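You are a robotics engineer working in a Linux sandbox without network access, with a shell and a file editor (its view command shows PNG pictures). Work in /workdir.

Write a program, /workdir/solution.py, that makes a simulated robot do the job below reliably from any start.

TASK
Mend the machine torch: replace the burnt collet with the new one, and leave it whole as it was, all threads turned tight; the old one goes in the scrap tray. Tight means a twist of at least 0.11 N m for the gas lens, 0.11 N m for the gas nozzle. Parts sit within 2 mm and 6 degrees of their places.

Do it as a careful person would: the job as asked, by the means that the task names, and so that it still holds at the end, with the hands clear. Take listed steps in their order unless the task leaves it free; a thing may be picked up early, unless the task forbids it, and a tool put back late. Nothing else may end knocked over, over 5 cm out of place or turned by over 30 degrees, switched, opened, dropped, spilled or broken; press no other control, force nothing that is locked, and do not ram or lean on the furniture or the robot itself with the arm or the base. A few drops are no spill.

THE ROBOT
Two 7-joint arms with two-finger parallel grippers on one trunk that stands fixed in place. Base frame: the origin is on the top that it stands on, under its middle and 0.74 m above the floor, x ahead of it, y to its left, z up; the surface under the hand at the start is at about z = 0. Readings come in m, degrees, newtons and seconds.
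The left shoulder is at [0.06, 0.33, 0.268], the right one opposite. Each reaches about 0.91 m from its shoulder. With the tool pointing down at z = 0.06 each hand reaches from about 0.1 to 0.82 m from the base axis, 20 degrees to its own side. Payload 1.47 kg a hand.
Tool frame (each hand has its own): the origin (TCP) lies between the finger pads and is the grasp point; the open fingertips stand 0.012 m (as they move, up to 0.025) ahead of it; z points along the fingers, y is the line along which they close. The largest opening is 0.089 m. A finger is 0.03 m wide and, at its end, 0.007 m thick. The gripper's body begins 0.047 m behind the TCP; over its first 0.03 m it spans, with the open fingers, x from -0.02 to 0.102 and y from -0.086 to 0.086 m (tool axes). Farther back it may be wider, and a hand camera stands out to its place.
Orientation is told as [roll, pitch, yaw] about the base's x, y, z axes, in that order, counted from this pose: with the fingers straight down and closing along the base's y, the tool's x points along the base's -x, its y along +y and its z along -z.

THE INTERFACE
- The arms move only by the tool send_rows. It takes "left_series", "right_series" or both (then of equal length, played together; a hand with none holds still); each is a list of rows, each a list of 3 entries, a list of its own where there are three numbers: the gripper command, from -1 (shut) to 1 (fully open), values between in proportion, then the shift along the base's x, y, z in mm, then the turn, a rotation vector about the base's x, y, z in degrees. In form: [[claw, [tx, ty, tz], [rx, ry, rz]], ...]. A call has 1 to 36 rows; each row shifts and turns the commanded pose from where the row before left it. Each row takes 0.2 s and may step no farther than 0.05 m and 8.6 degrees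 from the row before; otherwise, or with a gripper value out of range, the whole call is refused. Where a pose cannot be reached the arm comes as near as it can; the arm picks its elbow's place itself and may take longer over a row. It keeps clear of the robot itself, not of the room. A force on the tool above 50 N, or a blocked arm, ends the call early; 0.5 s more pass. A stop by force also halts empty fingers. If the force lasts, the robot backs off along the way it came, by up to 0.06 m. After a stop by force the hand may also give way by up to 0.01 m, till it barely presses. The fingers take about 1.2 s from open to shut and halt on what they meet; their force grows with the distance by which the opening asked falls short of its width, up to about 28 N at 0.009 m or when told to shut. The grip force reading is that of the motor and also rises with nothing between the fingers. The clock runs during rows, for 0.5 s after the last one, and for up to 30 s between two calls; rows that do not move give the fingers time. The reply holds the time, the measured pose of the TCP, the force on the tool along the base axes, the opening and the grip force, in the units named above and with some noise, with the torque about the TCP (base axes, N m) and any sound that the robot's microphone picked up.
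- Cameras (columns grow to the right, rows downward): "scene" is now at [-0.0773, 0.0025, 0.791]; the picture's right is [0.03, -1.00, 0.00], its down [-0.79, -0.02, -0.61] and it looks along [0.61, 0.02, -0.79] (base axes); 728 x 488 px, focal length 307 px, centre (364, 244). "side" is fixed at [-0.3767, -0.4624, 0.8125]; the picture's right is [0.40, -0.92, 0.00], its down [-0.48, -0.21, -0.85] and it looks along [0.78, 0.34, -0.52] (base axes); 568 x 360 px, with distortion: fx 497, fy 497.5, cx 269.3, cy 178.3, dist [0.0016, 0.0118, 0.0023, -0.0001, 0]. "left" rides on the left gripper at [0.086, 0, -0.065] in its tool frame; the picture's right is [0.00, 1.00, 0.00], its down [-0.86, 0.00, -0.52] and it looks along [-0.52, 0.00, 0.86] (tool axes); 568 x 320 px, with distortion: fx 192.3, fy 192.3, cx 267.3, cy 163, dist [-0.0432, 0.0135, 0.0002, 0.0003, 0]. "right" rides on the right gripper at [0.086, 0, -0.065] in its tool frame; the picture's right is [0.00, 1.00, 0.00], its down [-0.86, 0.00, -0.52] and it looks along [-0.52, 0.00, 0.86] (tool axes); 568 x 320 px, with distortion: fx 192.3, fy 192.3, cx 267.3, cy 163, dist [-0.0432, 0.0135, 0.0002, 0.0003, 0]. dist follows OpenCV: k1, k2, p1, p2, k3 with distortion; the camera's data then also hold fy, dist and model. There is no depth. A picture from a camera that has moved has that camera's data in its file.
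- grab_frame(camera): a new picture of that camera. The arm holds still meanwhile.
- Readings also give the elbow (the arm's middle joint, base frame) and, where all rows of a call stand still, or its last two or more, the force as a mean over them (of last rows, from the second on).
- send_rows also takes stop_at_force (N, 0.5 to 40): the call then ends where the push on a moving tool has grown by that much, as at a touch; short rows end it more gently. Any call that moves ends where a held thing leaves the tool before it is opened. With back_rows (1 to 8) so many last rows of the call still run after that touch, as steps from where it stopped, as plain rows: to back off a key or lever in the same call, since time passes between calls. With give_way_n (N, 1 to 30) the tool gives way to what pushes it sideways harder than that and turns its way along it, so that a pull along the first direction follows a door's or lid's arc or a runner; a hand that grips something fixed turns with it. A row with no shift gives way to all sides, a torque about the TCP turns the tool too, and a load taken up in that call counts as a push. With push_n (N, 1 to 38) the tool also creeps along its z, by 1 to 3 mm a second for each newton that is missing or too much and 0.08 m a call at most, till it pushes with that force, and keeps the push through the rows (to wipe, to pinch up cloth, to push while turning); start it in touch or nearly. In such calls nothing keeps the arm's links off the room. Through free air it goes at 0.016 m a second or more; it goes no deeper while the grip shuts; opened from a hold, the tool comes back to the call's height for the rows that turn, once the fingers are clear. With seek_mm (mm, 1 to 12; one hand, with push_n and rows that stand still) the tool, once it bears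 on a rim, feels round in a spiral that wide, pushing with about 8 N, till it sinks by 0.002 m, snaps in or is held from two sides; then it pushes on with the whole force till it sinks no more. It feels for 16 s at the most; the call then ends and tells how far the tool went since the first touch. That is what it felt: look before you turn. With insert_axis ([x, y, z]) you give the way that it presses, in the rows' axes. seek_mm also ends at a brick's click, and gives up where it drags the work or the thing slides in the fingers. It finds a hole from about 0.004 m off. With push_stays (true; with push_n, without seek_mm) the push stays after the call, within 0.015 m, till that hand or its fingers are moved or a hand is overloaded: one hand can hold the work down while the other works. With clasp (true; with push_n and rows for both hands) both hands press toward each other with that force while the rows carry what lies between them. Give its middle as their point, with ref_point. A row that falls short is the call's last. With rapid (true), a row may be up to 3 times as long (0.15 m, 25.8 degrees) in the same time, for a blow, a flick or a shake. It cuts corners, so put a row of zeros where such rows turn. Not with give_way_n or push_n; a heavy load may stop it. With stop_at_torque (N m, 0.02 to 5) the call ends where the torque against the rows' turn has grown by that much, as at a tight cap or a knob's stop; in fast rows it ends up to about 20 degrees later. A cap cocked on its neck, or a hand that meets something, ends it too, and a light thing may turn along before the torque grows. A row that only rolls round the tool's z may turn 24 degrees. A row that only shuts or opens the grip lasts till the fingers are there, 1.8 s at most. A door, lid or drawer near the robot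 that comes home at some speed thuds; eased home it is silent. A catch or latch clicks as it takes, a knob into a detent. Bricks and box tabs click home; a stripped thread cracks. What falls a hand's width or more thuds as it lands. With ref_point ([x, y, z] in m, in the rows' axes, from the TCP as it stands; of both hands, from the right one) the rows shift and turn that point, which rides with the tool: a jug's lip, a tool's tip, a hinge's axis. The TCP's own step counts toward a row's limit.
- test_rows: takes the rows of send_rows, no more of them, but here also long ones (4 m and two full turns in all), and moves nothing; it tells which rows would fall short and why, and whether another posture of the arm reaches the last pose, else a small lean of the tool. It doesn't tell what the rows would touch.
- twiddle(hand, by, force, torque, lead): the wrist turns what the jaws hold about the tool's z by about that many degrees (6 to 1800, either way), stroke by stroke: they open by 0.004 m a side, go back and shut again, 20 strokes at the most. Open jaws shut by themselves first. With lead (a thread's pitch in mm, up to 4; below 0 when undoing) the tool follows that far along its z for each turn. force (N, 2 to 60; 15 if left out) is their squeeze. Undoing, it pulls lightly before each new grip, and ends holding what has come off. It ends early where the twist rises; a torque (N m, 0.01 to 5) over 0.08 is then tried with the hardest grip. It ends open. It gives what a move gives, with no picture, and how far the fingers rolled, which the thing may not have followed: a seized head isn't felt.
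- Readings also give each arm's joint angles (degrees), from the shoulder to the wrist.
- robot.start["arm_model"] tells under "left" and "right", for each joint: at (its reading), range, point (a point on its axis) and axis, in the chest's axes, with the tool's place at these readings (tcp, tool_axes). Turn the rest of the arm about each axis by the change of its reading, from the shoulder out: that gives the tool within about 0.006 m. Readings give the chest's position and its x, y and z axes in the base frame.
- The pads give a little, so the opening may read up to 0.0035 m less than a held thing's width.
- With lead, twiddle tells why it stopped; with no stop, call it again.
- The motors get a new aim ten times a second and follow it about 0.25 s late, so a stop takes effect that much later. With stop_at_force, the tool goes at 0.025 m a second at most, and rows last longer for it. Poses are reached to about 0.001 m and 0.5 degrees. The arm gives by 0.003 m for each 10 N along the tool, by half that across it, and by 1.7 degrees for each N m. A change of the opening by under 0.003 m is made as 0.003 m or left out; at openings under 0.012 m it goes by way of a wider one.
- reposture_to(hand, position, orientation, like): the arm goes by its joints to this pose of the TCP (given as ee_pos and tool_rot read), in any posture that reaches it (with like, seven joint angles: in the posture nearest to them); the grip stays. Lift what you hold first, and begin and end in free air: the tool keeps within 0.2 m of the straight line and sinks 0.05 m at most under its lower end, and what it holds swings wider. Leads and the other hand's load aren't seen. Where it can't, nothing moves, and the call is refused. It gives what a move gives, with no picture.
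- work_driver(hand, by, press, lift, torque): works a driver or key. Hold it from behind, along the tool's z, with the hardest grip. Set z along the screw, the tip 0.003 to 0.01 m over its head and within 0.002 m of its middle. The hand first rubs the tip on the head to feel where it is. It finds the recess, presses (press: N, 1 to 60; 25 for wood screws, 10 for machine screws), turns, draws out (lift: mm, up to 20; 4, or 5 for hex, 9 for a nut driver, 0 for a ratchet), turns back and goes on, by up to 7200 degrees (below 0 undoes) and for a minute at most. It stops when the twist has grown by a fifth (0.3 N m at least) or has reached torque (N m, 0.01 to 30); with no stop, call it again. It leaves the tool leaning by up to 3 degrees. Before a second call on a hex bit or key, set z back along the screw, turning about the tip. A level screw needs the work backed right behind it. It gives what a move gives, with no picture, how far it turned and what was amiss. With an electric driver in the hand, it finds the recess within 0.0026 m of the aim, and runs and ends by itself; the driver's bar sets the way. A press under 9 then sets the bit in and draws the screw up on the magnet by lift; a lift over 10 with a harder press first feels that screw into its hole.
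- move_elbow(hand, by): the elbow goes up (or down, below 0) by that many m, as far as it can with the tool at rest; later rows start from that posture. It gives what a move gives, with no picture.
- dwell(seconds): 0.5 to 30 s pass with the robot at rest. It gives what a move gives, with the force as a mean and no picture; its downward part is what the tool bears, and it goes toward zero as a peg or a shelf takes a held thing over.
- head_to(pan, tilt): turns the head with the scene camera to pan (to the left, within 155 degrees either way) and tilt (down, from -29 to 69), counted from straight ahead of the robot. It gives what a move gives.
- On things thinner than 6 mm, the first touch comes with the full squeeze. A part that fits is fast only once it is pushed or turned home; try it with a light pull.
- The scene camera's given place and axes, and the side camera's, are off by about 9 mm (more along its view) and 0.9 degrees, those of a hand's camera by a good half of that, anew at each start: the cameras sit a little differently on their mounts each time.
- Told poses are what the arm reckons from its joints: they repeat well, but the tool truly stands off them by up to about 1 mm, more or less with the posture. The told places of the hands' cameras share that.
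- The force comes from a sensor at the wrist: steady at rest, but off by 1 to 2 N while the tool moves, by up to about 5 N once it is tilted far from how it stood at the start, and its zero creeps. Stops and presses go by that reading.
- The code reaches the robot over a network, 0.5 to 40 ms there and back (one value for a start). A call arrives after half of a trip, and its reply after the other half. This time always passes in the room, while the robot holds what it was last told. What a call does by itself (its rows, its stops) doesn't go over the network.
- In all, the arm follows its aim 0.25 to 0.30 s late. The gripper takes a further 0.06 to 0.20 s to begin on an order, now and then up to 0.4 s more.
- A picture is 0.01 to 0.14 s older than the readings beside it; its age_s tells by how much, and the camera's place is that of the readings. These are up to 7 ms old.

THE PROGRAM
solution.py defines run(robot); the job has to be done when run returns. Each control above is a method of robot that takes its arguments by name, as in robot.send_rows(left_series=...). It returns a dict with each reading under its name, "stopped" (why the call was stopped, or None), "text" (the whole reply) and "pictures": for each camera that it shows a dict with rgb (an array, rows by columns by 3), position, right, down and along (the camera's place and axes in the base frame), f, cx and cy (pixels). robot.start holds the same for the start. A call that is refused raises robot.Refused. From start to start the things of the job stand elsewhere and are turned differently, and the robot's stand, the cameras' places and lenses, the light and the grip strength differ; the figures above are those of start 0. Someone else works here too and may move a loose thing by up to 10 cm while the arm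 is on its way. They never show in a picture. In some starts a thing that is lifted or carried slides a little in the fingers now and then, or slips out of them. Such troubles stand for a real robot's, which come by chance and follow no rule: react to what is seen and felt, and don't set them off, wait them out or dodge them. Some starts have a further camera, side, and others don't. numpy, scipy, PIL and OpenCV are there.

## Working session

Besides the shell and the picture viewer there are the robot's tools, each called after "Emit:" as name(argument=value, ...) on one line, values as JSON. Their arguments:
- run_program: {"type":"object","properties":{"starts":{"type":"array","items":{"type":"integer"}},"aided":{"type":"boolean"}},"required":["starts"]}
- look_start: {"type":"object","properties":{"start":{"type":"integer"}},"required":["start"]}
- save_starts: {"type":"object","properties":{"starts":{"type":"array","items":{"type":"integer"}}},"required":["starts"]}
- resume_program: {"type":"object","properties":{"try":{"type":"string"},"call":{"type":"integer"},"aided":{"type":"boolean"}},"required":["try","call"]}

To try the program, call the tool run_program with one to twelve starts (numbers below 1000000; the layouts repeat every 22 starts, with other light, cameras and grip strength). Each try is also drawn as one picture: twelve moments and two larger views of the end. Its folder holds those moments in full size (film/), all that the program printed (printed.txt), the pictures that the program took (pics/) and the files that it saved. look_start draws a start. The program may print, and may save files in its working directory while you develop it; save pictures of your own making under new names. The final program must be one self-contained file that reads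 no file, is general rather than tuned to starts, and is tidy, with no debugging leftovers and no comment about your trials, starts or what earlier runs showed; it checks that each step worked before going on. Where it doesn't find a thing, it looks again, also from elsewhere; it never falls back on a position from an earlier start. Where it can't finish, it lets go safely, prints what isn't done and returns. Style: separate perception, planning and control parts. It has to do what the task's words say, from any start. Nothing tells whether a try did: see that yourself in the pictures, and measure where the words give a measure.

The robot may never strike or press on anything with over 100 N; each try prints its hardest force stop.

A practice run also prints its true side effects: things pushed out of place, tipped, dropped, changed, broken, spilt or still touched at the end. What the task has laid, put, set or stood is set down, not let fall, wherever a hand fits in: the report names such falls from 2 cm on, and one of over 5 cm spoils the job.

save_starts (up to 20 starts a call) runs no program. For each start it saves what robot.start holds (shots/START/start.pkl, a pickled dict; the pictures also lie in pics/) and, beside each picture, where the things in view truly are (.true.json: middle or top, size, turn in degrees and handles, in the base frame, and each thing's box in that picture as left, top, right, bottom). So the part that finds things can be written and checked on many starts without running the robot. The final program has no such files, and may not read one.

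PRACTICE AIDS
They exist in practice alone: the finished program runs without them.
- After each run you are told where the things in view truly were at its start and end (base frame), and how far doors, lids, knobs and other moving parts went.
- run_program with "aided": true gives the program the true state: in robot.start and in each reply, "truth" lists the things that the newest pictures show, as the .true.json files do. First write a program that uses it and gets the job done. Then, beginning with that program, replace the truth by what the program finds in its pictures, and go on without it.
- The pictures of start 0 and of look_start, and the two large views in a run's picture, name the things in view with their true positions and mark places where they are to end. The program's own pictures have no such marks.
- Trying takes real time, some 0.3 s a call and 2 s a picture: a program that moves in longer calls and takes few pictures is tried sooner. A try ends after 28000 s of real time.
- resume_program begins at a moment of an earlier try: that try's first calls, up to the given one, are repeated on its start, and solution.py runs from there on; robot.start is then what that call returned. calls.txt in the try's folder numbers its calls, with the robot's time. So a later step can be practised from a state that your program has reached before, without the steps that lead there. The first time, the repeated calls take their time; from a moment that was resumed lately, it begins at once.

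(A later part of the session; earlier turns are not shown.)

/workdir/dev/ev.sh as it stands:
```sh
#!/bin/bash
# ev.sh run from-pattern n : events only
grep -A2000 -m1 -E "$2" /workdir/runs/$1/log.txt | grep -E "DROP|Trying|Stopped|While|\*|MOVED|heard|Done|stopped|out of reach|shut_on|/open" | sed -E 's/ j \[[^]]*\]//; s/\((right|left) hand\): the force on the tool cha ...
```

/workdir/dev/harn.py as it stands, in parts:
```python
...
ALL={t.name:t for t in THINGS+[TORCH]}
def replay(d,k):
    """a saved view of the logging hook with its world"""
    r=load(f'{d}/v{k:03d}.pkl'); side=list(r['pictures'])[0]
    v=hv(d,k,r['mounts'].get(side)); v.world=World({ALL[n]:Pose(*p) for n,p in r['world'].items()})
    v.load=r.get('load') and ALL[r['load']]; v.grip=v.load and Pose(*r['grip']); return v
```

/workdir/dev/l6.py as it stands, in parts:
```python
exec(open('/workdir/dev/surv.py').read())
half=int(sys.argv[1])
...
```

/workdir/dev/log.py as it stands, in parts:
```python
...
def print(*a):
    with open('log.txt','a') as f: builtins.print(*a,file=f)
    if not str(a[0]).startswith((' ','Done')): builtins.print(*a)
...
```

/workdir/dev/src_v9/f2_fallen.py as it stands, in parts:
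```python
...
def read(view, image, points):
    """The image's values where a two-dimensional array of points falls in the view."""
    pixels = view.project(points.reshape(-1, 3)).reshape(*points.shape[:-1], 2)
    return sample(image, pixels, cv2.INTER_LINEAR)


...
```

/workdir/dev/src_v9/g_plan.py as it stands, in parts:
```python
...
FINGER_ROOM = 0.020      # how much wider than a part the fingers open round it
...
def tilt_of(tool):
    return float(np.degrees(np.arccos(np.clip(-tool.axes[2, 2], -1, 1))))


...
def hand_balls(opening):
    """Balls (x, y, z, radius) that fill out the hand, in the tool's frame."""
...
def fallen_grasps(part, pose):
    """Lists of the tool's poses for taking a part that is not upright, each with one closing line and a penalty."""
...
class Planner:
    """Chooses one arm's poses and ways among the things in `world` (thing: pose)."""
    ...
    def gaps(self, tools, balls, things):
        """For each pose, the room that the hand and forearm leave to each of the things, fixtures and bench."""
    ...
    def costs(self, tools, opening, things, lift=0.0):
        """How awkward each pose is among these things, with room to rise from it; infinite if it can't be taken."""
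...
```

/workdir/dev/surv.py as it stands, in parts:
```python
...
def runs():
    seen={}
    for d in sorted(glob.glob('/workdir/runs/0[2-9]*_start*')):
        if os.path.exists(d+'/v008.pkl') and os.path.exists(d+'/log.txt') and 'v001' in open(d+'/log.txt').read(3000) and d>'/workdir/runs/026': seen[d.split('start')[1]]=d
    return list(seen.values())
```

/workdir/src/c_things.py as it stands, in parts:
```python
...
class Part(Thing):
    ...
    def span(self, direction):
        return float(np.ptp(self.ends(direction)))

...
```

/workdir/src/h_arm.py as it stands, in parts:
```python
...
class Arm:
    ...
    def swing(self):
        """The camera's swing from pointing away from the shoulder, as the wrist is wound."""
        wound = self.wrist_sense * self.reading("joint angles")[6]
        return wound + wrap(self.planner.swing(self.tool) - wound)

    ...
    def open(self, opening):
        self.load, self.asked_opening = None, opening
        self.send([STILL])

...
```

Emit:
run_program(starts=[493499,515763,409030,778336,437217,65147,974144,663225,295664,263955,469339,325609], aided=true)

```text
start 493499: the program ran to its end; ended at 564 s after 335 calls; force stops 0; side effects: none; picture: runs/041_start493499/film.png
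truly, at the start (base frame, m): insulator ring middle [0.513, 0.265, 0.088], turned 45.0 degrees; new collet middle [0.441, 0.057, 0.016], turned 124.0 degrees; wire guide middle [0.537, 0.289, 0.12], turned 45.0 degrees; gas nozzle middle [0.513, 0.265, 0.118], turned 45.0 degrees; scrap top [0.298, 0.193, 0.004], turned 33.0 degrees; slotted block middle [0.477, 0.017, 0.014], turned 54.0 degrees; leaflet middle [0.463, 0.548, 0.133], turned 35.0 degrees; spares holder middle [0.375, 0.134, 0.015], turned 45.0 degrees; scrap tray middle [0.298, 0.193, 0.013], turned 33.0 degrees
truly, at the end (base frame, m): insulator ring middle [0.513, 0.265, 0.088], turned 45.0 degrees; new collet middle [0.513, 0.265, 0.102], turned 143.0 degrees; wire guide middle [0.537, 0.289, 0.12], turned 45.0 degrees; gas nozzle middle [0.513, 0.265, 0.118], turned 31.0 degrees; burnt collet middle [0.297, 0.194, 0.02], turned 4.0 degrees; scrap top [0.298, 0.193, 0.004], turned 33.0 degrees; leaflet middle [0.463, 0.548, 0.133], turned 35.0 degrees

start 515763: the program ran to its end; ended at 575 s after 341 calls; force stops 0; side effects: none; picture: runs/041_start515763/film.png
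truly, at the start (base frame, m): insulator ring middle [0.513, 0.265, 0.088], turned 45.0 degrees; new collet middle [0.441, 0.057, 0.016], turned 124.0 degrees; wire guide middle [0.537, 0.289, 0.12], turned 45.0 degrees; gas nozzle middle [0.513, 0.265, 0.118], turned 45.0 degrees; scrap top [0.298, 0.193, 0.004], turned 33.0 degrees; leaflet middle [0.463, 0.548, 0.133], turned 35.0 degrees; scrap tray middle [0.298, 0.193, 0.013], turned 33.0 degrees; spares holder middle [0.375, 0.134, 0.015], turned 45.0 degrees; slotted block middle [0.477, 0.017, 0.014], turned 54.0 degrees
truly, at the end (base frame, m): insulator ring middle [0.513, 0.265, 0.088], turned 45.0 degrees; new collet middle [0.513, 0.265, 0.102], turned 139.0 degrees; wire guide middle [0.537, 0.289, 0.12], turned 45.0 degrees; gas nozzle middle [0.513, 0.265, 0.118], turned 56.0 degrees; burnt collet middle [0.296, 0.196, 0.02], turned 1.0 degrees; scrap top [0.298, 0.193, 0.004], turned 33.0 degrees; leaflet middle [0.463, 0.548, 0.133], turned 35.0 degrees

start 409030: the program ran to its end; ended at 559 s after 335 calls; force stops 0; side effects: none; picture: runs/041_start409030/film.png
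truly, at the start (base frame, m): new collet middle [0.603, 0.129, 0.016], turned 155.0 degrees; wire guide middle [0.684, -0.025, 0.12], turned 0.0 degrees; gas nozzle middle [0.65, -0.025, 0.118], turned 0.0 degrees; scrap top [0.477, 0.068, 0.004], turned -178.0 degrees; slotted block middle [0.45, -0.175, 0.014], turned 9.0 degrees; scrap tray middle [0.477, 0.068, 0.013], turned -178.0 degrees; spares holder middle [0.46, -0.02, 0.015], turned 0.0 degrees
truly, at the end (base frame, m): new collet middle [0.65, -0.025, 0.102], turned 141.0 degrees; wire guide middle [0.684, -0.025, 0.12], turned 0.0 degrees; gas nozzle middle [0.65, -0.025, 0.118], turned 4.0 degrees; burnt collet middle [0.478, 0.067, 0.02], turned 61.0 degrees; scrap top [0.477, 0.068, 0.004], turned -178.0 degrees

start 778336: the program ran to its end; ended at 674 s after 399 calls; force stops 0; side effects: none; picture: runs/041_start778336/film.png
truly, at the start (base frame, m): insulator ring middle [0.65, -0.025, 0.088], turned 0.0 degrees; new collet middle [0.564, 0.025, 0.016], turned -105.0 degrees; wire guide middle [0.684, -0.025, 0.12], turned 0.0 degrees; gas nozzle middle [0.65, -0.025, 0.118], turned 0.0 degrees; scrap top [0.44, 0.1, 0.004], turned 0.0 degrees; slotted block middle [0.45, -0.175, 0.014], turned 9.0 degrees; scrap tray middle [0.44, 0.1, 0.013], turned 0.0 degrees; spares holder middle [0.46, -0.02, 0.015], turned 0.0 degrees
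truly, at the end (base frame, m): insulator ring middle [0.65, -0.025, 0.088], turned 0.0 degrees; new collet middle [0.65, -0.025, 0.102], turned -105.0 degrees; wire guide middle [0.684, -0.025, 0.12], turned 0.0 degrees; gas nozzle middle [0.65, -0.025, 0.118], turned 4.0 degrees; burnt collet middle [0.44, 0.1, 0.02], turned 64.0 degrees; scrap top [0.44, 0.1, 0.004], turned 0.0 degrees
Trying again, since the gas lens has left the fingers.

start 437217: the program ran to its end; ended at 570 s after 335 calls; force stops 0; side effects: none; picture: runs/041_start437217/film.png
truly, at the start (base frame, m): insulator ring middle [0.6, -0.025, 0.088], turned 0.0 degrees; new collet middle [0.668, 0.058, 0.016], turned -57.0 degrees; wire guide middle [0.634, -0.025, 0.12], turned 0.0 degrees; gas nozzle middle [0.6, -0.025, 0.118], turned 0.0 degrees; scrap top [0.39, 0.1, 0.004], turned 0.0 degrees; scrap tray middle [0.39, 0.1, 0.013], turned 0.0 degrees; spares holder middle [0.41, -0.02, 0.015], turned 0.0 degrees; slotted block middle [0.4, -0.175, 0.014], turned 9.0 degrees; leaflet middle [0.625, 0.31, 0.133], turned 7.0 degrees
truly, at the end (base frame, m): insulator ring middle [0.6, -0.025, 0.088], turned 0.0 degrees; new collet middle [0.6, -0.025, 0.102], turned 7.0 degrees; wire guide middle [0.634, -0.025, 0.12], turned 0.0 degrees; gas nozzle middle [0.6, -0.025, 0.118], turned 11.0 degrees; burnt collet middle [0.391, 0.1, 0.02], turned 62.0 degrees; scrap top [0.39, 0.1, 0.004], turned 0.0 degrees

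start 65147: the program ran to its end; ended at 760 s after 429 calls; force stops 0; side effects: none; picture: runs/041_start65147/film.png
truly, at the start (base frame, m): insulator ring middle [0.225, -0.1, 0.088], turned -90.0 degrees; new collet middle [0.104, -0.02, 0.016], turned -130.0 degrees; pointed tungsten electrode middle [0.225, -0.1, 0.118], turned -90.0 degrees; wire guide middle [0.225, -0.134, 0.12], turned -90.0 degrees; gas lens middle [0.225, -0.1, 0.112], turned -90.0 degrees; gas nozzle middle [0.225, -0.1, 0.118], turned -90.0 degrees; scrap top [0.35, 0.11, 0.004], turned -90.0 degrees; leaflet middle [0.538, -0.236, 0.133], turned -93.0 degrees; spares holder middle [0.23, 0.09, 0.015], turned -90.0 degrees; scrap tray middle [0.35, 0.11, 0.013], turned -90.0 degrees; slotted block middle [0.075, 0.1, 0.014], turned -81.0 degrees
truly, at the end (base frame, m): insulator ring middle [0.225, -0.1, 0.088], turned -90.0 degrees; new collet middle [0.225, -0.1, 0.102], turned -169.0 degrees; pointed tungsten electrode middle [0.225, -0.1, 0.118], turned -89.0 degrees; wire guide middle [0.225, -0.134, 0.12], turned -90.0 degrees; gas lens middle [0.225, -0.1, 0.112], turned 74.0 degrees; gas nozzle middle [0.225, -0.1, 0.118], turned -86.0 degrees; burnt collet middle [0.35, 0.11, 0.02], turned -149.0 degrees; scrap top [0.35, 0.11, 0.004], turned -90.0 degrees
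Trying again, since the gas lens has left the fingers.

start 974144: the program ran to its end; ended at 683 s after 391 calls; force stops 0; side effects: none; picture: runs/041_start974144/film.png
truly, at the start (base frame, m): insulator ring middle [0.65, -0.025, 0.088], turned 0.0 degrees; new collet middle [0.603, 0.129, 0.016], turned 155.0 degrees; wire guide middle [0.684, -0.025, 0.12], turned 0.0 degrees; gas nozzle middle [0.65, -0.025, 0.118], turned 0.0 degrees; scrap top [0.477, 0.068, 0.004], turned -178.0 degrees; slotted block middle [0.45, -0.175, 0.014], turned 9.0 degrees; spares holder middle [0.46, -0.02, 0.015], turned 0.0 degrees; scrap tray middle [0.477, 0.068, 0.013], turned -178.0 degrees
truly, at the end (base frame, m): insulator ring middle [0.65, -0.025, 0.088], turned 0.0 degrees; new collet middle [0.65, -0.025, 0.102], turned 148.0 degrees; wire guide middle [0.683, -0.025, 0.12], turned 0.0 degrees; gas nozzle middle [0.65, -0.025, 0.118], turned 10.0 degrees; scrap top [0.477, 0.068, 0.004], turned -178.0 degrees
Trying again, since the electrode has left the fingers.
Trying again, since the fingers have missed the gas lens.

start 663225: the program ran to its end; ended at 608 s after 339 calls; force stops 0; side effects: none; picture: runs/041_start663225/film.png
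truly, at the start (base frame, m): insulator ring middle [0.6, -0.025, 0.088], turned 0.0 degrees; new collet middle [0.587, -0.129, 0.016], turned -166.0 degrees; wire guide middle [0.634, -0.025, 0.12], turned 0.0 degrees; gas nozzle middle [0.6, -0.025, 0.118], turned 0.0 degrees; scrap top [0.39, 0.1, 0.004], turned 0.0 degrees; slotted block middle [0.4, -0.175, 0.014], turned 9.0 degrees; scrap tray middle [0.39, 0.1, 0.013], turned 0.0 degrees; spares holder middle [0.41, -0.02, 0.015], turned 0.0 degrees; leaflet middle [0.7, 0.193, 0.133], turned -2.0 degrees
truly, at the end (base frame, m): insulator ring middle [0.6, -0.025, 0.088], turned 0.0 degrees; new collet middle [0.6, -0.025, 0.102], turned -153.0 degrees; wire guide middle [0.633, -0.025, 0.12], turned 0.0 degrees; gas nozzle middle [0.6, -0.025, 0.118], turned 11.0 degrees; burnt collet middle [0.39, 0.099, 0.02], turned 64.0 degrees; scrap top [0.39, 0.1, 0.004], turned 0.0 degrees

start 295664: the program ran to its end; ended at 1283 s after 649 calls; force stops 0; side effects: none; picture: runs/041_start295664/film.png
truly, at the start (base frame, m): insulator ring middle [0.65, -0.025, 0.088], turned 0.0 degrees; new collet middle [0.603, 0.129, 0.016], turned 155.0 degrees; wire guide middle [0.684, -0.025, 0.12], turned 0.0 degrees; gas nozzle middle [0.65, -0.025, 0.118], turned 0.0 degrees; scrap top [0.477, 0.068, 0.004], turned -178.0 degrees; slotted block middle [0.45, -0.175, 0.014], turned 9.0 degrees; spares holder middle [0.46, -0.02, 0.015], turned 0.0 degrees; scrap tray middle [0.477, 0.068, 0.013], turned -178.0 degrees
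truly, at the end (base frame, m): new collet middle [0.65, -0.025, 0.102], turned 145.0 degrees; pointed tungsten electrode middle [0.65, -0.025, 0.118], turned -165.0 degrees; wire guide middle [0.683, -0.025, 0.12], turned 0.0 degrees; gas nozzle middle [0.65, -0.025, 0.118], turned 10.0 degrees; burnt collet middle [0.477, 0.067, 0.02], turned 61.0 degrees; scrap top [0.477, 0.068, 0.004], turned -178.0 degrees
Trying again, since the gas lens has left the fingers.
Trying again, since the electrode has left the fingers.
Trying again, since the electrode had to be pushed into the open.
Trying again, since the electrode has left the fingers.
Trying again, since the electrode has left the fingers.
Trying again, since the electrode has left the fingers.
Trying again, since the wire guide has left the fingers.

start 263955: the program ran to its end; ended at 583 s after 335 calls; force stops 0; side effects: none; picture: runs/041_start263955/film.png
truly, at the start (base frame, m): insulator ring middle [0.6, -0.025, 0.088], turned 0.0 degrees; new collet middle [0.472, -0.122, 0.016], turned -47.0 degrees; wire guide middle [0.634, -0.025, 0.12], turned 0.0 degrees; gas nozzle middle [0.6, -0.025, 0.118], turned 0.0 degrees; scrap top [0.39, 0.1, 0.004], turned 0.0 degrees; scrap tray middle [0.39, 0.1, 0.013], turned 0.0 degrees; slotted block middle [0.4, -0.175, 0.014], turned 9.0 degrees; leaflet middle [0.625, 0.282, 0.133], turned -7.0 degrees; spares holder middle [0.41, -0.02, 0.015], turned 0.0 degrees
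truly, at the end (base frame, m): insulator ring middle [0.6, -0.025, 0.088], turned 0.0 degrees; new collet middle [0.6, -0.025, 0.102], turned -37.0 degrees; wire guide middle [0.633, -0.025, 0.12], turned 0.0 degrees; gas nozzle middle [0.6, -0.025, 0.118], turned 9.0 degrees; scrap top [0.39, 0.1, 0.004], turned 0.0 degrees

start 469339: the program ran to its end; ended at 674 s after 391 calls; force stops 0; side effects: none; picture: runs/041_start469339/film.png
truly, at the start (base frame, m): insulator ring middle [0.6, -0.025, 0.088], turned 0.0 degrees; new collet middle [0.587, -0.129, 0.016], turned -166.0 degrees; wire guide middle [0.634, -0.025, 0.12], turned 0.0 degrees; gas nozzle middle [0.6, -0.025, 0.118], turned 0.0 degrees; scrap top [0.39, 0.1, 0.004], turned 0.0 degrees; slotted block middle [0.4, -0.175, 0.014], turned 9.0 degrees; spares holder middle [0.41, -0.02, 0.015], turned 0.0 degrees; scrap tray middle [0.39, 0.1, 0.013], turned 0.0 degrees
truly, at the end (base frame, m): insulator ring middle [0.6, -0.025, 0.088], turned 0.0 degrees; new collet middle [0.6, -0.025, 0.102], turned -172.0 degrees; wire guide middle [0.633, -0.025, 0.12], turned 0.0 degrees; gas nozzle middle [0.6, -0.025, 0.118], turned 5.0 degrees; burnt collet middle [0.39, 0.1, 0.02], turned 60.0 degrees; scrap top [0.39, 0.1, 0.004], turned 0.0 degrees
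Trying again, since the gas nozzle has left the fingers.
Trying again, since the gas nozzle has left the fingers.

start 325609: the program ran to its end; ended at 619 s after 368 calls; force stops 0; side effects: none; picture: runs/041_start325609/film.png
truly, at the start (base frame, m): insulator ring middle [0.407, -0.371, 0.088], turned -45.0 degrees; new collet middle [0.396, -0.262, 0.016], turned 32.0 degrees; pointed tungsten electrode middle [0.407, -0.371, 0.118], turned -45.0 degrees; wire guide middle [0.43, -0.395, 0.12], turned -45.0 degrees; gas lens middle [0.407, -0.371, 0.112], turned -45.0 degrees; gas nozzle middle [0.407, -0.371, 0.118], turned -45.0 degrees; scrap top [0.346, -0.134, 0.004], turned -45.0 degrees; leaflet middle [0.684, -0.272, 0.133], turned -53.0 degrees; spares holder middle [0.276, -0.233, 0.015], turned -45.0 degrees; scrap tray middle [0.346, -0.134, 0.013], turned -45.0 degrees
truly, at the end (base frame, m): insulator ring middle [0.407, -0.371, 0.088], turned -45.0 degrees; new collet middle [0.406, -0.371, 0.102], turned 21.0 degrees; pointed tungsten electrode middle [0.406, -0.371, 0.118], turned -34.0 degrees; wire guide middle [0.43, -0.395, 0.12], turned -45.0 degrees; gas lens middle [0.407, -0.371, 0.112], turned -2.0 degrees; gas nozzle middle [0.407, -0.371, 0.118], turned -36.0 degrees; burnt collet middle [0.346, -0.135, 0.02], turned 2.0 degrees; scrap top [0.346, -0.134, 0.004], turned -45.0 degrees
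Trying again, since the gas lens has left the fingers.
```

```bash
cd /workdir && for r in 039_start335809 041_start493499 041_start409030; do echo == $r; grep -E "tighten|Done: screw" runs/$r/log.txt | sed -E 's/.* r \[[^,]*, [^,]*, ([^]]*)\].*Tz ([-0-9.]*).*/\1:\2/' | tr '\n' ' '; echo; done; dev/ev.sh 041_start974144 "Done: fit the electrode" 16; echo; dev/ev.sh 041_start295664 "Done: unscrew the gas lens" 70 150 | grep -v "/open"
```

```text
== 039_start335809
130.8:0.09 128.6:0.12 126.7:0.13 124.8:0.12 122.6:0.16 120.8:0.17 118.9:0.18 116.8:0.21 114.7:0.13 112.9:0.17 111.0:0.27 109.1:0.32 Done: screw the gas lens on. 107.3:0.07 105.5:0.07 103.6:0.19 101.7:0.18 99.7:0.28 97.8:0.42 Done: screw the gas nozzle on. 
== 041_start493499
81.3:0.08 79.2:0.09 77.4:0.09 75.4:0.11 73.2:0.14 71.4:0.12 69.3:0.18 67.2:0.18 65.4:0.17 63.3:0.18 61.6:0.2 59.5:0.3 57.6:0.39 Done: screw the gas lens on. 65.1:-0.02 63.1:0.17 61.3:0.25 59.6:0.09 57.4:0.27 55.7:0.4 Done: screw the gas nozzle on. 
== 041_start409030
133.2:0.08 131.1:0.09 129.1:0.11 127.1:0.11 125.1:0.13 123.3:0.14 121.1:0.18 119.1:0.19 117.4:0.17 115.0:0.18 113.2:0.13 111.4:0.2 109.3:0.22 107.7:0.42 105.6:0.36 Done: screw the gas lens on. 116.5:0.15 114.7:0.17 112.7:0.27 110.8:0.24 108.7:0.27 107.1:0.32 Done: screw the gas nozzle on. 
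Done: fit the electrode.
      r pick/approach/open 1 t 392.2 p [0.6497, -0.0248, 0.1886] r [0.2, 0.0, -150.3] F [0.0, 0.5, 0.0] w 0.0421 
   * refine True gas lens at [0.2716 0.14   0.    ] yaw 30.0 lean 0.0 ERR [-0.4 -1.   0. ] tyaw 52.0 ttilt 0
      r transfer/pick/shut_on 1 t 401.1 p [0.2712, 0.1397, 0.0301] r [0.0, -0.1, -119.9] F [0.1, 0.3, 0.1] w 0.0 
Trying again, since the fingers have missed the gas lens.
      r transfer/free_hand/open 1 t 402.3 p [0.2712, 0.1397, 0.03] r [0.0, -0.1, -119.9] F [0.1, 0.3, 0.0] w 0.0121 
   MOVED gas lens [0.272, 0.141, 0.013] [0.219, 0.163, 0.013] 52.0 0
   * MISSES gas lens at [0.2716 0.14   0.    ] yaw 30.0 lean 0.0 ERR [ 52.6 -23.    0. ] tyaw 52.0 ttilt 0
   * find_loose False gas lens at [0.2716 0.14   0.    ] yaw 30.0 lean 0.0 ERR [ 52.6 -23.    0. ] tyaw 52.0 ttilt 0
   * find_part False gas lens at [0.2716 0.14   0.    ] yaw 30.0 lean 0.0 ERR [ 52.6 -23.    0. ] tyaw 52.0 ttilt 0
   * find_part True gas lens at [0.2194 0.163  0.    ] yaw -174.6 lean 0.0 ERR [ 0.4 -0.   0. ] tyaw 52.0 ttilt 0
      r pick/approach/open 1 t 448.1 p [0.2535, 0.1461, 0.1116] r [0.2, -0.2, -18.9] F [-0.2, 0.2, -0.2] w 0.0421 
   * refine True gas lens at [0.2188 0.162  0.    ] yaw -174.6 lean 0.0 ERR [-0.2 -1.   0. ] tyaw 52.0 ttilt 0
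      r transfer/pick/shut_on 1 t 458.5 p [0.2184, 0.1621, 0.0304] r [0.0, -0.2, -114.1] F [-0.1, -0.1, -0.3] w 0.0215 
   * check_grip None gas lens at [ 0.6496 -0.0256  0.1778] yaw 149.8 lean 0.3 ERR [-0.5 -0.6 -0.2] tyaw 16.0 ttilt 0
   * refine True torch at [ 0.6501 -0.0252  0.    ] yaw -0.5 lean 0.0 ERR [ 0.1 -0.2]

Done: unscrew the gas lens.
   * refine True torch at [ 0.6497 -0.0251  0.    ] yaw -0.5 lean 0.0 ERR [-0.3 -0.1]
      r transfer/pick/shut_on 1 t 342.4 p [0.6498, -0.0251, 0.1494] r [0.1, 0.0, -150.6] F [0.5, 0.5, -0.4] w 0.0038 
      r travel/go/follow 14 t 348.0 p [0.5416, -0.0207, 0.2059] r [0.4, -0.1, -104.5] F [0.1, 0.3, -0.4] w 0.0 heard: thud | stopped in row 9 (right h
Trying again, since the electrode has left the fingers.
   * find_part True electrode at [ 0.54   -0.0193  0.0017] yaw 64.1 lean 78.4 ERR [ 0.7 -0.2 -1.6] tyaw -98.0 ttilt 76
      r dislodge/feel/follow 7 t 425.7 p [0.5771, -0.0402, 0.0284] r [0.0, 19.9, 99.9] F [-0.2, 0.5, 0.4] w 0.0 stopped in row 7 TOUCH
Trying again, since the electrode had to be pushed into the open.
   MOVED pointed tungsten electrode [0.572, -0.022, 0.01] [0.564, 0.009, 0.002] -56.0 90
   * find_part True electrode at [ 0.5363 -0.0097  0.002 ] yaw 33.4 lean 90.0 ERR [ 0.2 -0.1  0. ] tyaw -56.0 ttilt 90
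      r pick/feel/follow 4 t 496.2 p [0.5659, 0.0101, 0.0255] r [0.2, -0.3, -146.2] F [0.7, 0.5, 0.1] w 0.0241 stopped in row 4 TOUCH
      r transfer/pick/shut_on 1 t 497.8 p [0.5659, 0.0101, 0.0257] r [0.2, -0.3, -146.2] F [0.1, 0.3, 0.0] w 0.0035 
      r pick/feel/follow 4 t 499.0 p [0.5651, 0.01, 0.0399] r [0.2, -0.3, -146.2] F [0.4, 0.3, -0.7] w 0.0 stopped in row 4 (right hand): the held thi
Trying again, since the electrode has left the fingers.
   MOVED pointed tungsten electrode [0.564, 0.009, 0.002] [0.565, 0.003, 0.002] -52.0 90
   * find_part True electrode at [ 0.5396 -0.0172  0.002 ] yaw 36.8 lean 90.0 ERR [1.3 0.1 0. ] tyaw -52.0 ttilt 90
      r pick/feel/follow 4 t 569.7 p [0.5682, 0.0044, 0.025] r [-0.1, -0.1, -142.2] F [0.0, 0.4, -0.2] w 0.0095 stopped in row 4 TOUCH
      r transfer/pick/shut_on 1 t 570.9 p [0.5684, 0.0046, 0.0259] r [-0.1, -0.1, -142.2] F [-0.4, 0.8, 0.9] w 0.0032 
      r pick/feel/follow 5 t 572.1 p [0.5679, 0.004, 0.0393] r [-0.1, -0.1, -142.2] F [0.2, 0.5, -0.8] w 0.0 stopped in row 5 (right hand): the held t
Trying again, since the electrode has left the fingers.
   * find_part True electrode at [ 0.5399 -0.0175  0.002 ] yaw 35.5 lean 90.0 ERR [1.5 0.9 0. ] tyaw 128.0 ttilt 90
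      l pick/feel/follow 4 t 651.6 p [0.5687, 0.0046, 0.0251] r [0.1, 0.0, -142.5] F [0.7, -1.0, 1.0] w 0.0088 stopped in row 4 TOUCH
      l transfer/pick/shut_on 1 t 652.8 p [0.5685, 0.0049, 0.0249] r [0.0, 0.0, -142.4] F [0.3, -0.1, 1.0] w 0.0038 
      l pick/feel/follow 4 t 654.1 p [0.5688, 0.0047, 0.04] r [0.1, 0.0, -142.5] F [0.8, -0.9, 0.4] w 0.0 stopped in row 4 (left hand): the held thing
Trying again, since the electrode has left the fingers.
   * find_part True electrode at [ 0.5402 -0.0183  0.002 ] yaw 38.5 lean 90.0 ERR [1.7 1.3 0. ] tyaw 129.0 ttilt 90
      l pick/feel/follow 4 t 730.1 p [0.5687, 0.0041, 0.0251] r [0.1, 0.1, 38.3] F [0.9, -1.0, 1.2] w 0.0095 stopped in row 4 TOUCH
      l transfer/pick/shut_on 1 t 731.5 p [0.5686, 0.0042, 0.0249] r [0.1, 0.1, 38.3] F [0.5, -0.3, 0.9] w 0.0038 
      l lower/feel/follow 11 t 743.6 p [0.286, -0.1784, 0.0251] r [0.1, 0.0, 128.2] F [0.9, -0.9, 1.1] w 0.0038 stopped in row 7 TOUCH
   * find_part True electrode at [ 0.3096 -0.2056  0.002 ] yaw 128.3 lean 90.0 ERR [1.1 2.9 0. ] tyaw -142.0 ttilt 90
      r pick/feel/follow 4 t 786.6 p [0.2742, -0.1591, 0.0287] r [0.0, 45.0, 128.0] F [0.5, 1.1, 0.2] w 0.0241 stopped in row 4 TOUCH
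      r transfer/pick/shut_on 1 t 788.0 p [0.2742, -0.1591, 0.0286] r [0.0, 44.9, 128.0] F [0.8, 1.1, -0.4] w 0.0038 
   * check_grip None electrode at [ 0.505  -0.0192  0.0817] yaw 104.7 lean 0.2 ERR [-2.  -0.3  1.2] tyaw 150.0 ttilt 3
   * refine True spares holder at [ 0.4588 -0.0199  0.    ] yaw -0.3 lean 0.0 ERR [-1.2  0.1  0. ] tyaw 0.0 ttilt 0
   * check_grip None electrode at [ 0.5078 -0.0192  0.0478] yaw 104.7 lean 0.2 ERR [-2.2 -0.2  1.3] tyaw 150.0 ttilt 3
   * refine True spares holder at [ 0.4586 -0.0189  0.    ] yaw -0.5 lean 0.0 ERR [-1.4  1.1  0. ] tyaw 0.0 ttilt 0
      r insert/feel/follow 20 t 803.0 p [0.5183, -0.0432, 0.0899] r [-0.2, -45.1, 104.8] F [0.9, 0.7, 0.3] w 0.0038 stopped in row 15 TOUCH
   * check_grip None electrode at [ 0.5082 -0.0182  0.0496] yaw 104.7 lean 0.2 ERR [-1.9 -0.3  1.1] tyaw 150.0 ttilt 3
   * refine True spares holder at [ 0.4589 -0.0193  0.    ] yaw -0.4 lean 0.0 ERR [-1.1  0.7  0. ] tyaw 0.0 ttilt 0
      r insert/feel/follow 9 t 813.0 p [0.5186, -0.0441, 0.0661] r [-0.2, -45.1, 104.8] F [0.7, 0.6, 0.2] w 0.0038 stopped in row 7 TOUCH
Done: pull the electrode out.
   * refine True torch at [ 0.6495 -0.0249  0.    ] yaw -0.8 lean 0.0 ERR [-0.5  0.1]
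      r transfer/pick/shut_on 1 t 828.4 p [0.6497, -0.0249, 0.1327] r [-0.3, -0.1, -150.8] F [1.5, -0.6, 0.1] w 0.0129 
   * check_grip None burnt collet at [0.4763 0.0691 0.0816] yaw 60.0 lean 0.1 ERR [0.3 0.1 0.1] tyaw 59.0 ttilt 1
   * refine True scrap tray at [ 0.4767  0.0674 -0.    ] yaw 2.0 lean 0.0 ERR [-0.3 -0.6 -0.5] tyaw -178.0 ttilt 0
      r lower/feel/follow 10 t 841.5 p [0.4763, 0.0662, 0.0508] r [0.4, 0.1, -89.5] F [0.6, 1.0, 0.2] w 0.0123 stopped in row 6 TOUCH
Done: put the burnt collet in the scrap tray.
   * refine True new collet at [ 0.6026  0.1295 -0.    ] yaw 0.0 lean 0.0 ERR [-0.4  0.5 -0.5] tyaw 155.0 ttilt 0
      r transfer/pick/shut_on 1 t 851.7 p [0.6001, 0.1251, 0.048] r [0.3, 10.0, -119.9] F [0.6, 0.7, -0.1] w 0.0129 
   * check_grip None new collet at [ 0.6491 -0.0261  0.131 ] yaw -30.6 lean 0.3 ERR [-0.9 -0.1 -0.5] tyaw 124.0 ttilt 1
   * refine True torch at [ 0.6499 -0.0246  0.    ] yaw -0.5 lean 0.0 ERR [-0.1  0.4]
      r insert/feel/follow 12 t 861.4 p [0.6454, -0.0276, 0.1339] r [0.3, 10.1, -150.5] F [0.9, 0.8, 0.2] w 0.0123 stopped in row 11 TOUCH
```

```bash
cd /workdir && grep -nE "v0[3-9][0-9] .*approach|find_part True electrode" runs/041_start295664/log.txt | cut -c1-100 | head -14; cat > dev/p5.py <<'E'
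exec(open('/workdir/dev/surv.py').read())
d='/workdir/runs/'+sys.argv[1]; k=int(sys.argv[2]); part=ALL[sys.argv[3]]
v=replay(d,k); W=v.world
for t,p in W.items(): print(t.name,p.place,round(p.yaw))
sh={'left':np.array([0.06,0.33,0.268]),'right':np.array([0.06,-0.33,0.268])}
P=[Planner(s,sh,W) for s in ('right','left')]
pose=W[part]
for pl in P:
  for pen,tools in fallen_grasps(part,pose):
    op=part.span(tools[0].axes[:,1]@pose.axes)+FINGER_ROOM
    c=pl.costs(tools,op,{**W},0.015)
    g=pl.gaps(tools,hand_balls(op),W); names=[t.name for t in W]+[t.name for t,_ in pl.fixtures]+['bench']
    if pen>5.9 and np.isfinite(g[:,-1]).any() and g[:,-1].max()>0.002 and pl is P[0]:
        print(round(pen,1),[(round(tilt_of(t)),round(pl.swing(t)),round(x,1) if np.isfinite(x) else names[gg.argmin()][:5]+'%.0f'%(1000*gg.min())) for t,x,gg in zip(tools,c,g) if gg[-1]>0.002 and abs(pl.swing(t))<115])
E

```

```text
197:   * find_part True electrode at [ 0.54   -0.0193  0.0017] yaw 64.1 lean 78.4 ERR [ 0.7 -0.2 -1.
222:   * find_part True electrode at [ 0.5363 -0.0097  0.002 ] yaw 33.4 lean 90.0 ERR [ 0.2 -0.1  0.
225:   v041 right approach
246:   * find_part True electrode at [ 0.5396 -0.0172  0.002 ] yaw 36.8 lean 90.0 ERR [1.3 0.1 0. ] 
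249:   v048 right approach
269:   * find_part True electrode at [ 0.5399 -0.0175  0.002 ] yaw 35.5 lean 90.0 ERR [1.5 0.9 0. ] 
273:   v055 left approach
293:   * find_part True electrode at [ 0.5402 -0.0183  0.002 ] yaw 38.5 lean 90.0 ERR [1.7 1.3 0. ] 
296:   v062 left approach
317:   * find_part True electrode at [ 0.3096 -0.2056  0.002 ] yaw 128.3 lean 90.0 ERR [1.1 2.9 0. ]
321:   v068 right approach
352:   v073 right approach
372:   v076 right approach
391:   v079 right approach
```

```bash
cd /workdir && OMP_NUM_THREADS=1 python3 dev/p5.py 041_start295664 48 electrode | cut -c1-260; grep -n "ELECTRODE = " -A10 src/c_things.py
```

```text
torch [ 0.6497 -0.0251  0.    ] -1
burnt collet [ 0.6497 -0.0251  0.086 ] -1
leaflet [ 0.7858  0.2907 -0.    ] 5
scrap tray [ 0.4761  0.069  -0.    ] 2
spares holder [ 0.4589 -0.019   0.    ] 0
slotted block [ 0.4472 -0.1756 -0.    ] 8
new collet [ 0.6034  0.1295 -0.    ] 0
wire guide [ 0.6479 -0.1847 -0.    ] 0
gas nozzle [ 0.2494 -0.021   0.    ] 30
gas lens [0.2719 0.1382 0.    ] -165
electrode [ 0.5396 -0.0172  0.002 ] 37
21.0 [(0, 4, 'torch-9')]
22.0 [(0, 4, 'torch-9')]
22.0 [(0, 4, 'torch-1')]
22.0 [(0, 4, 'torch-9')]
23.0 [(0, 4, 'torch-9')]
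23.0 [(0, 4, 'torch-8')]
23.0 [(0, 4, 'torch-0')]
24.0 [(0, 4, 'torch-9')]
24.0 [(0, 4, 'spare-1')]
24.0 [(0, 4, 'spare-1')]
25.0 [(0, 4, 'torch1')]
25.0 [(0, 4, 'spare-12')]
25.0 [(0, 4, 'spare-11')]
26.0 [(0, 4, 'spare-1')]
26.0 [(0, 4, 'spare-18')]
7.0 [(20, 4, 'torch-5'), (35, 4, 'torch-3'), (45, 4, 'torch-1'), (55, 4, 'spare-3')]
7.0 [(20, 4, 'torch-6'), (35, 4, 'torch-4')]
8.0 [(20, 4, 'torch-9'), (35, 4, 'torch-8'), (45, 4, 'torch-7'), (55, 4, 'torch-7')]
8.0 [(20, 4, 'torch-9'), (35, 4, 'torch-9')]
9.0 [(20, 4, 'torch-1'), (35, 4, 'spare0'), (45, 4, 'spare-4'), (55, 4, 'spare-8')]
9.0 [(20, 4, 'torch-2'), (35, 4, 'torch-6')]
10.0 [(20, 4, 'spare-1'), (35, 4, 'spare-4'), (45, 4, 'spare-7'), (55, 4, 'spare-11')]
10.0 [(20, 4, 'spare-9'), (35, 4, 'spare-6')]
11.0 [(20, 4, 'spare-7'), (35, 4, 'spare-12'), (45, 4, 'spare-14'), (55, 4, 'spare-17')]
11.0 [(20, 4, 'spare-19'), (35, 4, 'spare-14')]
130:ELECTRODE = Part("electrode", {"dim": [lathed((0.001, 0), (0.002, 0.0013), (0.002, 0.033), sides=12),
131-                                       lathed((0.002, 0.033), (0.002, 0.060), (0.0003, 0.067), sides=12)]},
132-                 seat=(0, 0, 0.085), pinch=0.040, holds=(0.049, 0.057, 0.035, 0.020, 0.008), entry=0.032)
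133-BAND = (0, 0, 0.003)    # the middle of the violet band at the electrode's foot
134:BARE_ELECTRODE = Thing("bare electrode", {"violet": [lathed((0.0017, 0.001), (0.002, 0.005), sides=12)],
135-                                          "wiry": [lathed((0.0015, 0.005), (0.0015, 0.062), sides=12)]})
136-BARE_WIRE = Thing("bare wire", dict(reversed(BARE_ELECTRODE.painted.items())))
137-OLD_COLLET = Part("burnt collet", {"dark": COLLET},
138-                  seat=(0, 0, 0.086), pinch=0.0225, holds=(0.026, 0.005), taper=0.0042, entry=0.020,
139-                  sides=(turn("y", 84),))
140-NEW_COLLET = replace(OLD_COLLET, name="new collet", painted={"copper": COLLET})
141-
142-# The torch without its loose parts, on its plate; x points to the wire guide's bracket.
143-TORCH = Thing("torch",
144-              {"blue": [np.vstack([block((-0.060, 0.070), (-0.045, 0.045), (0, 0.0104)),
```

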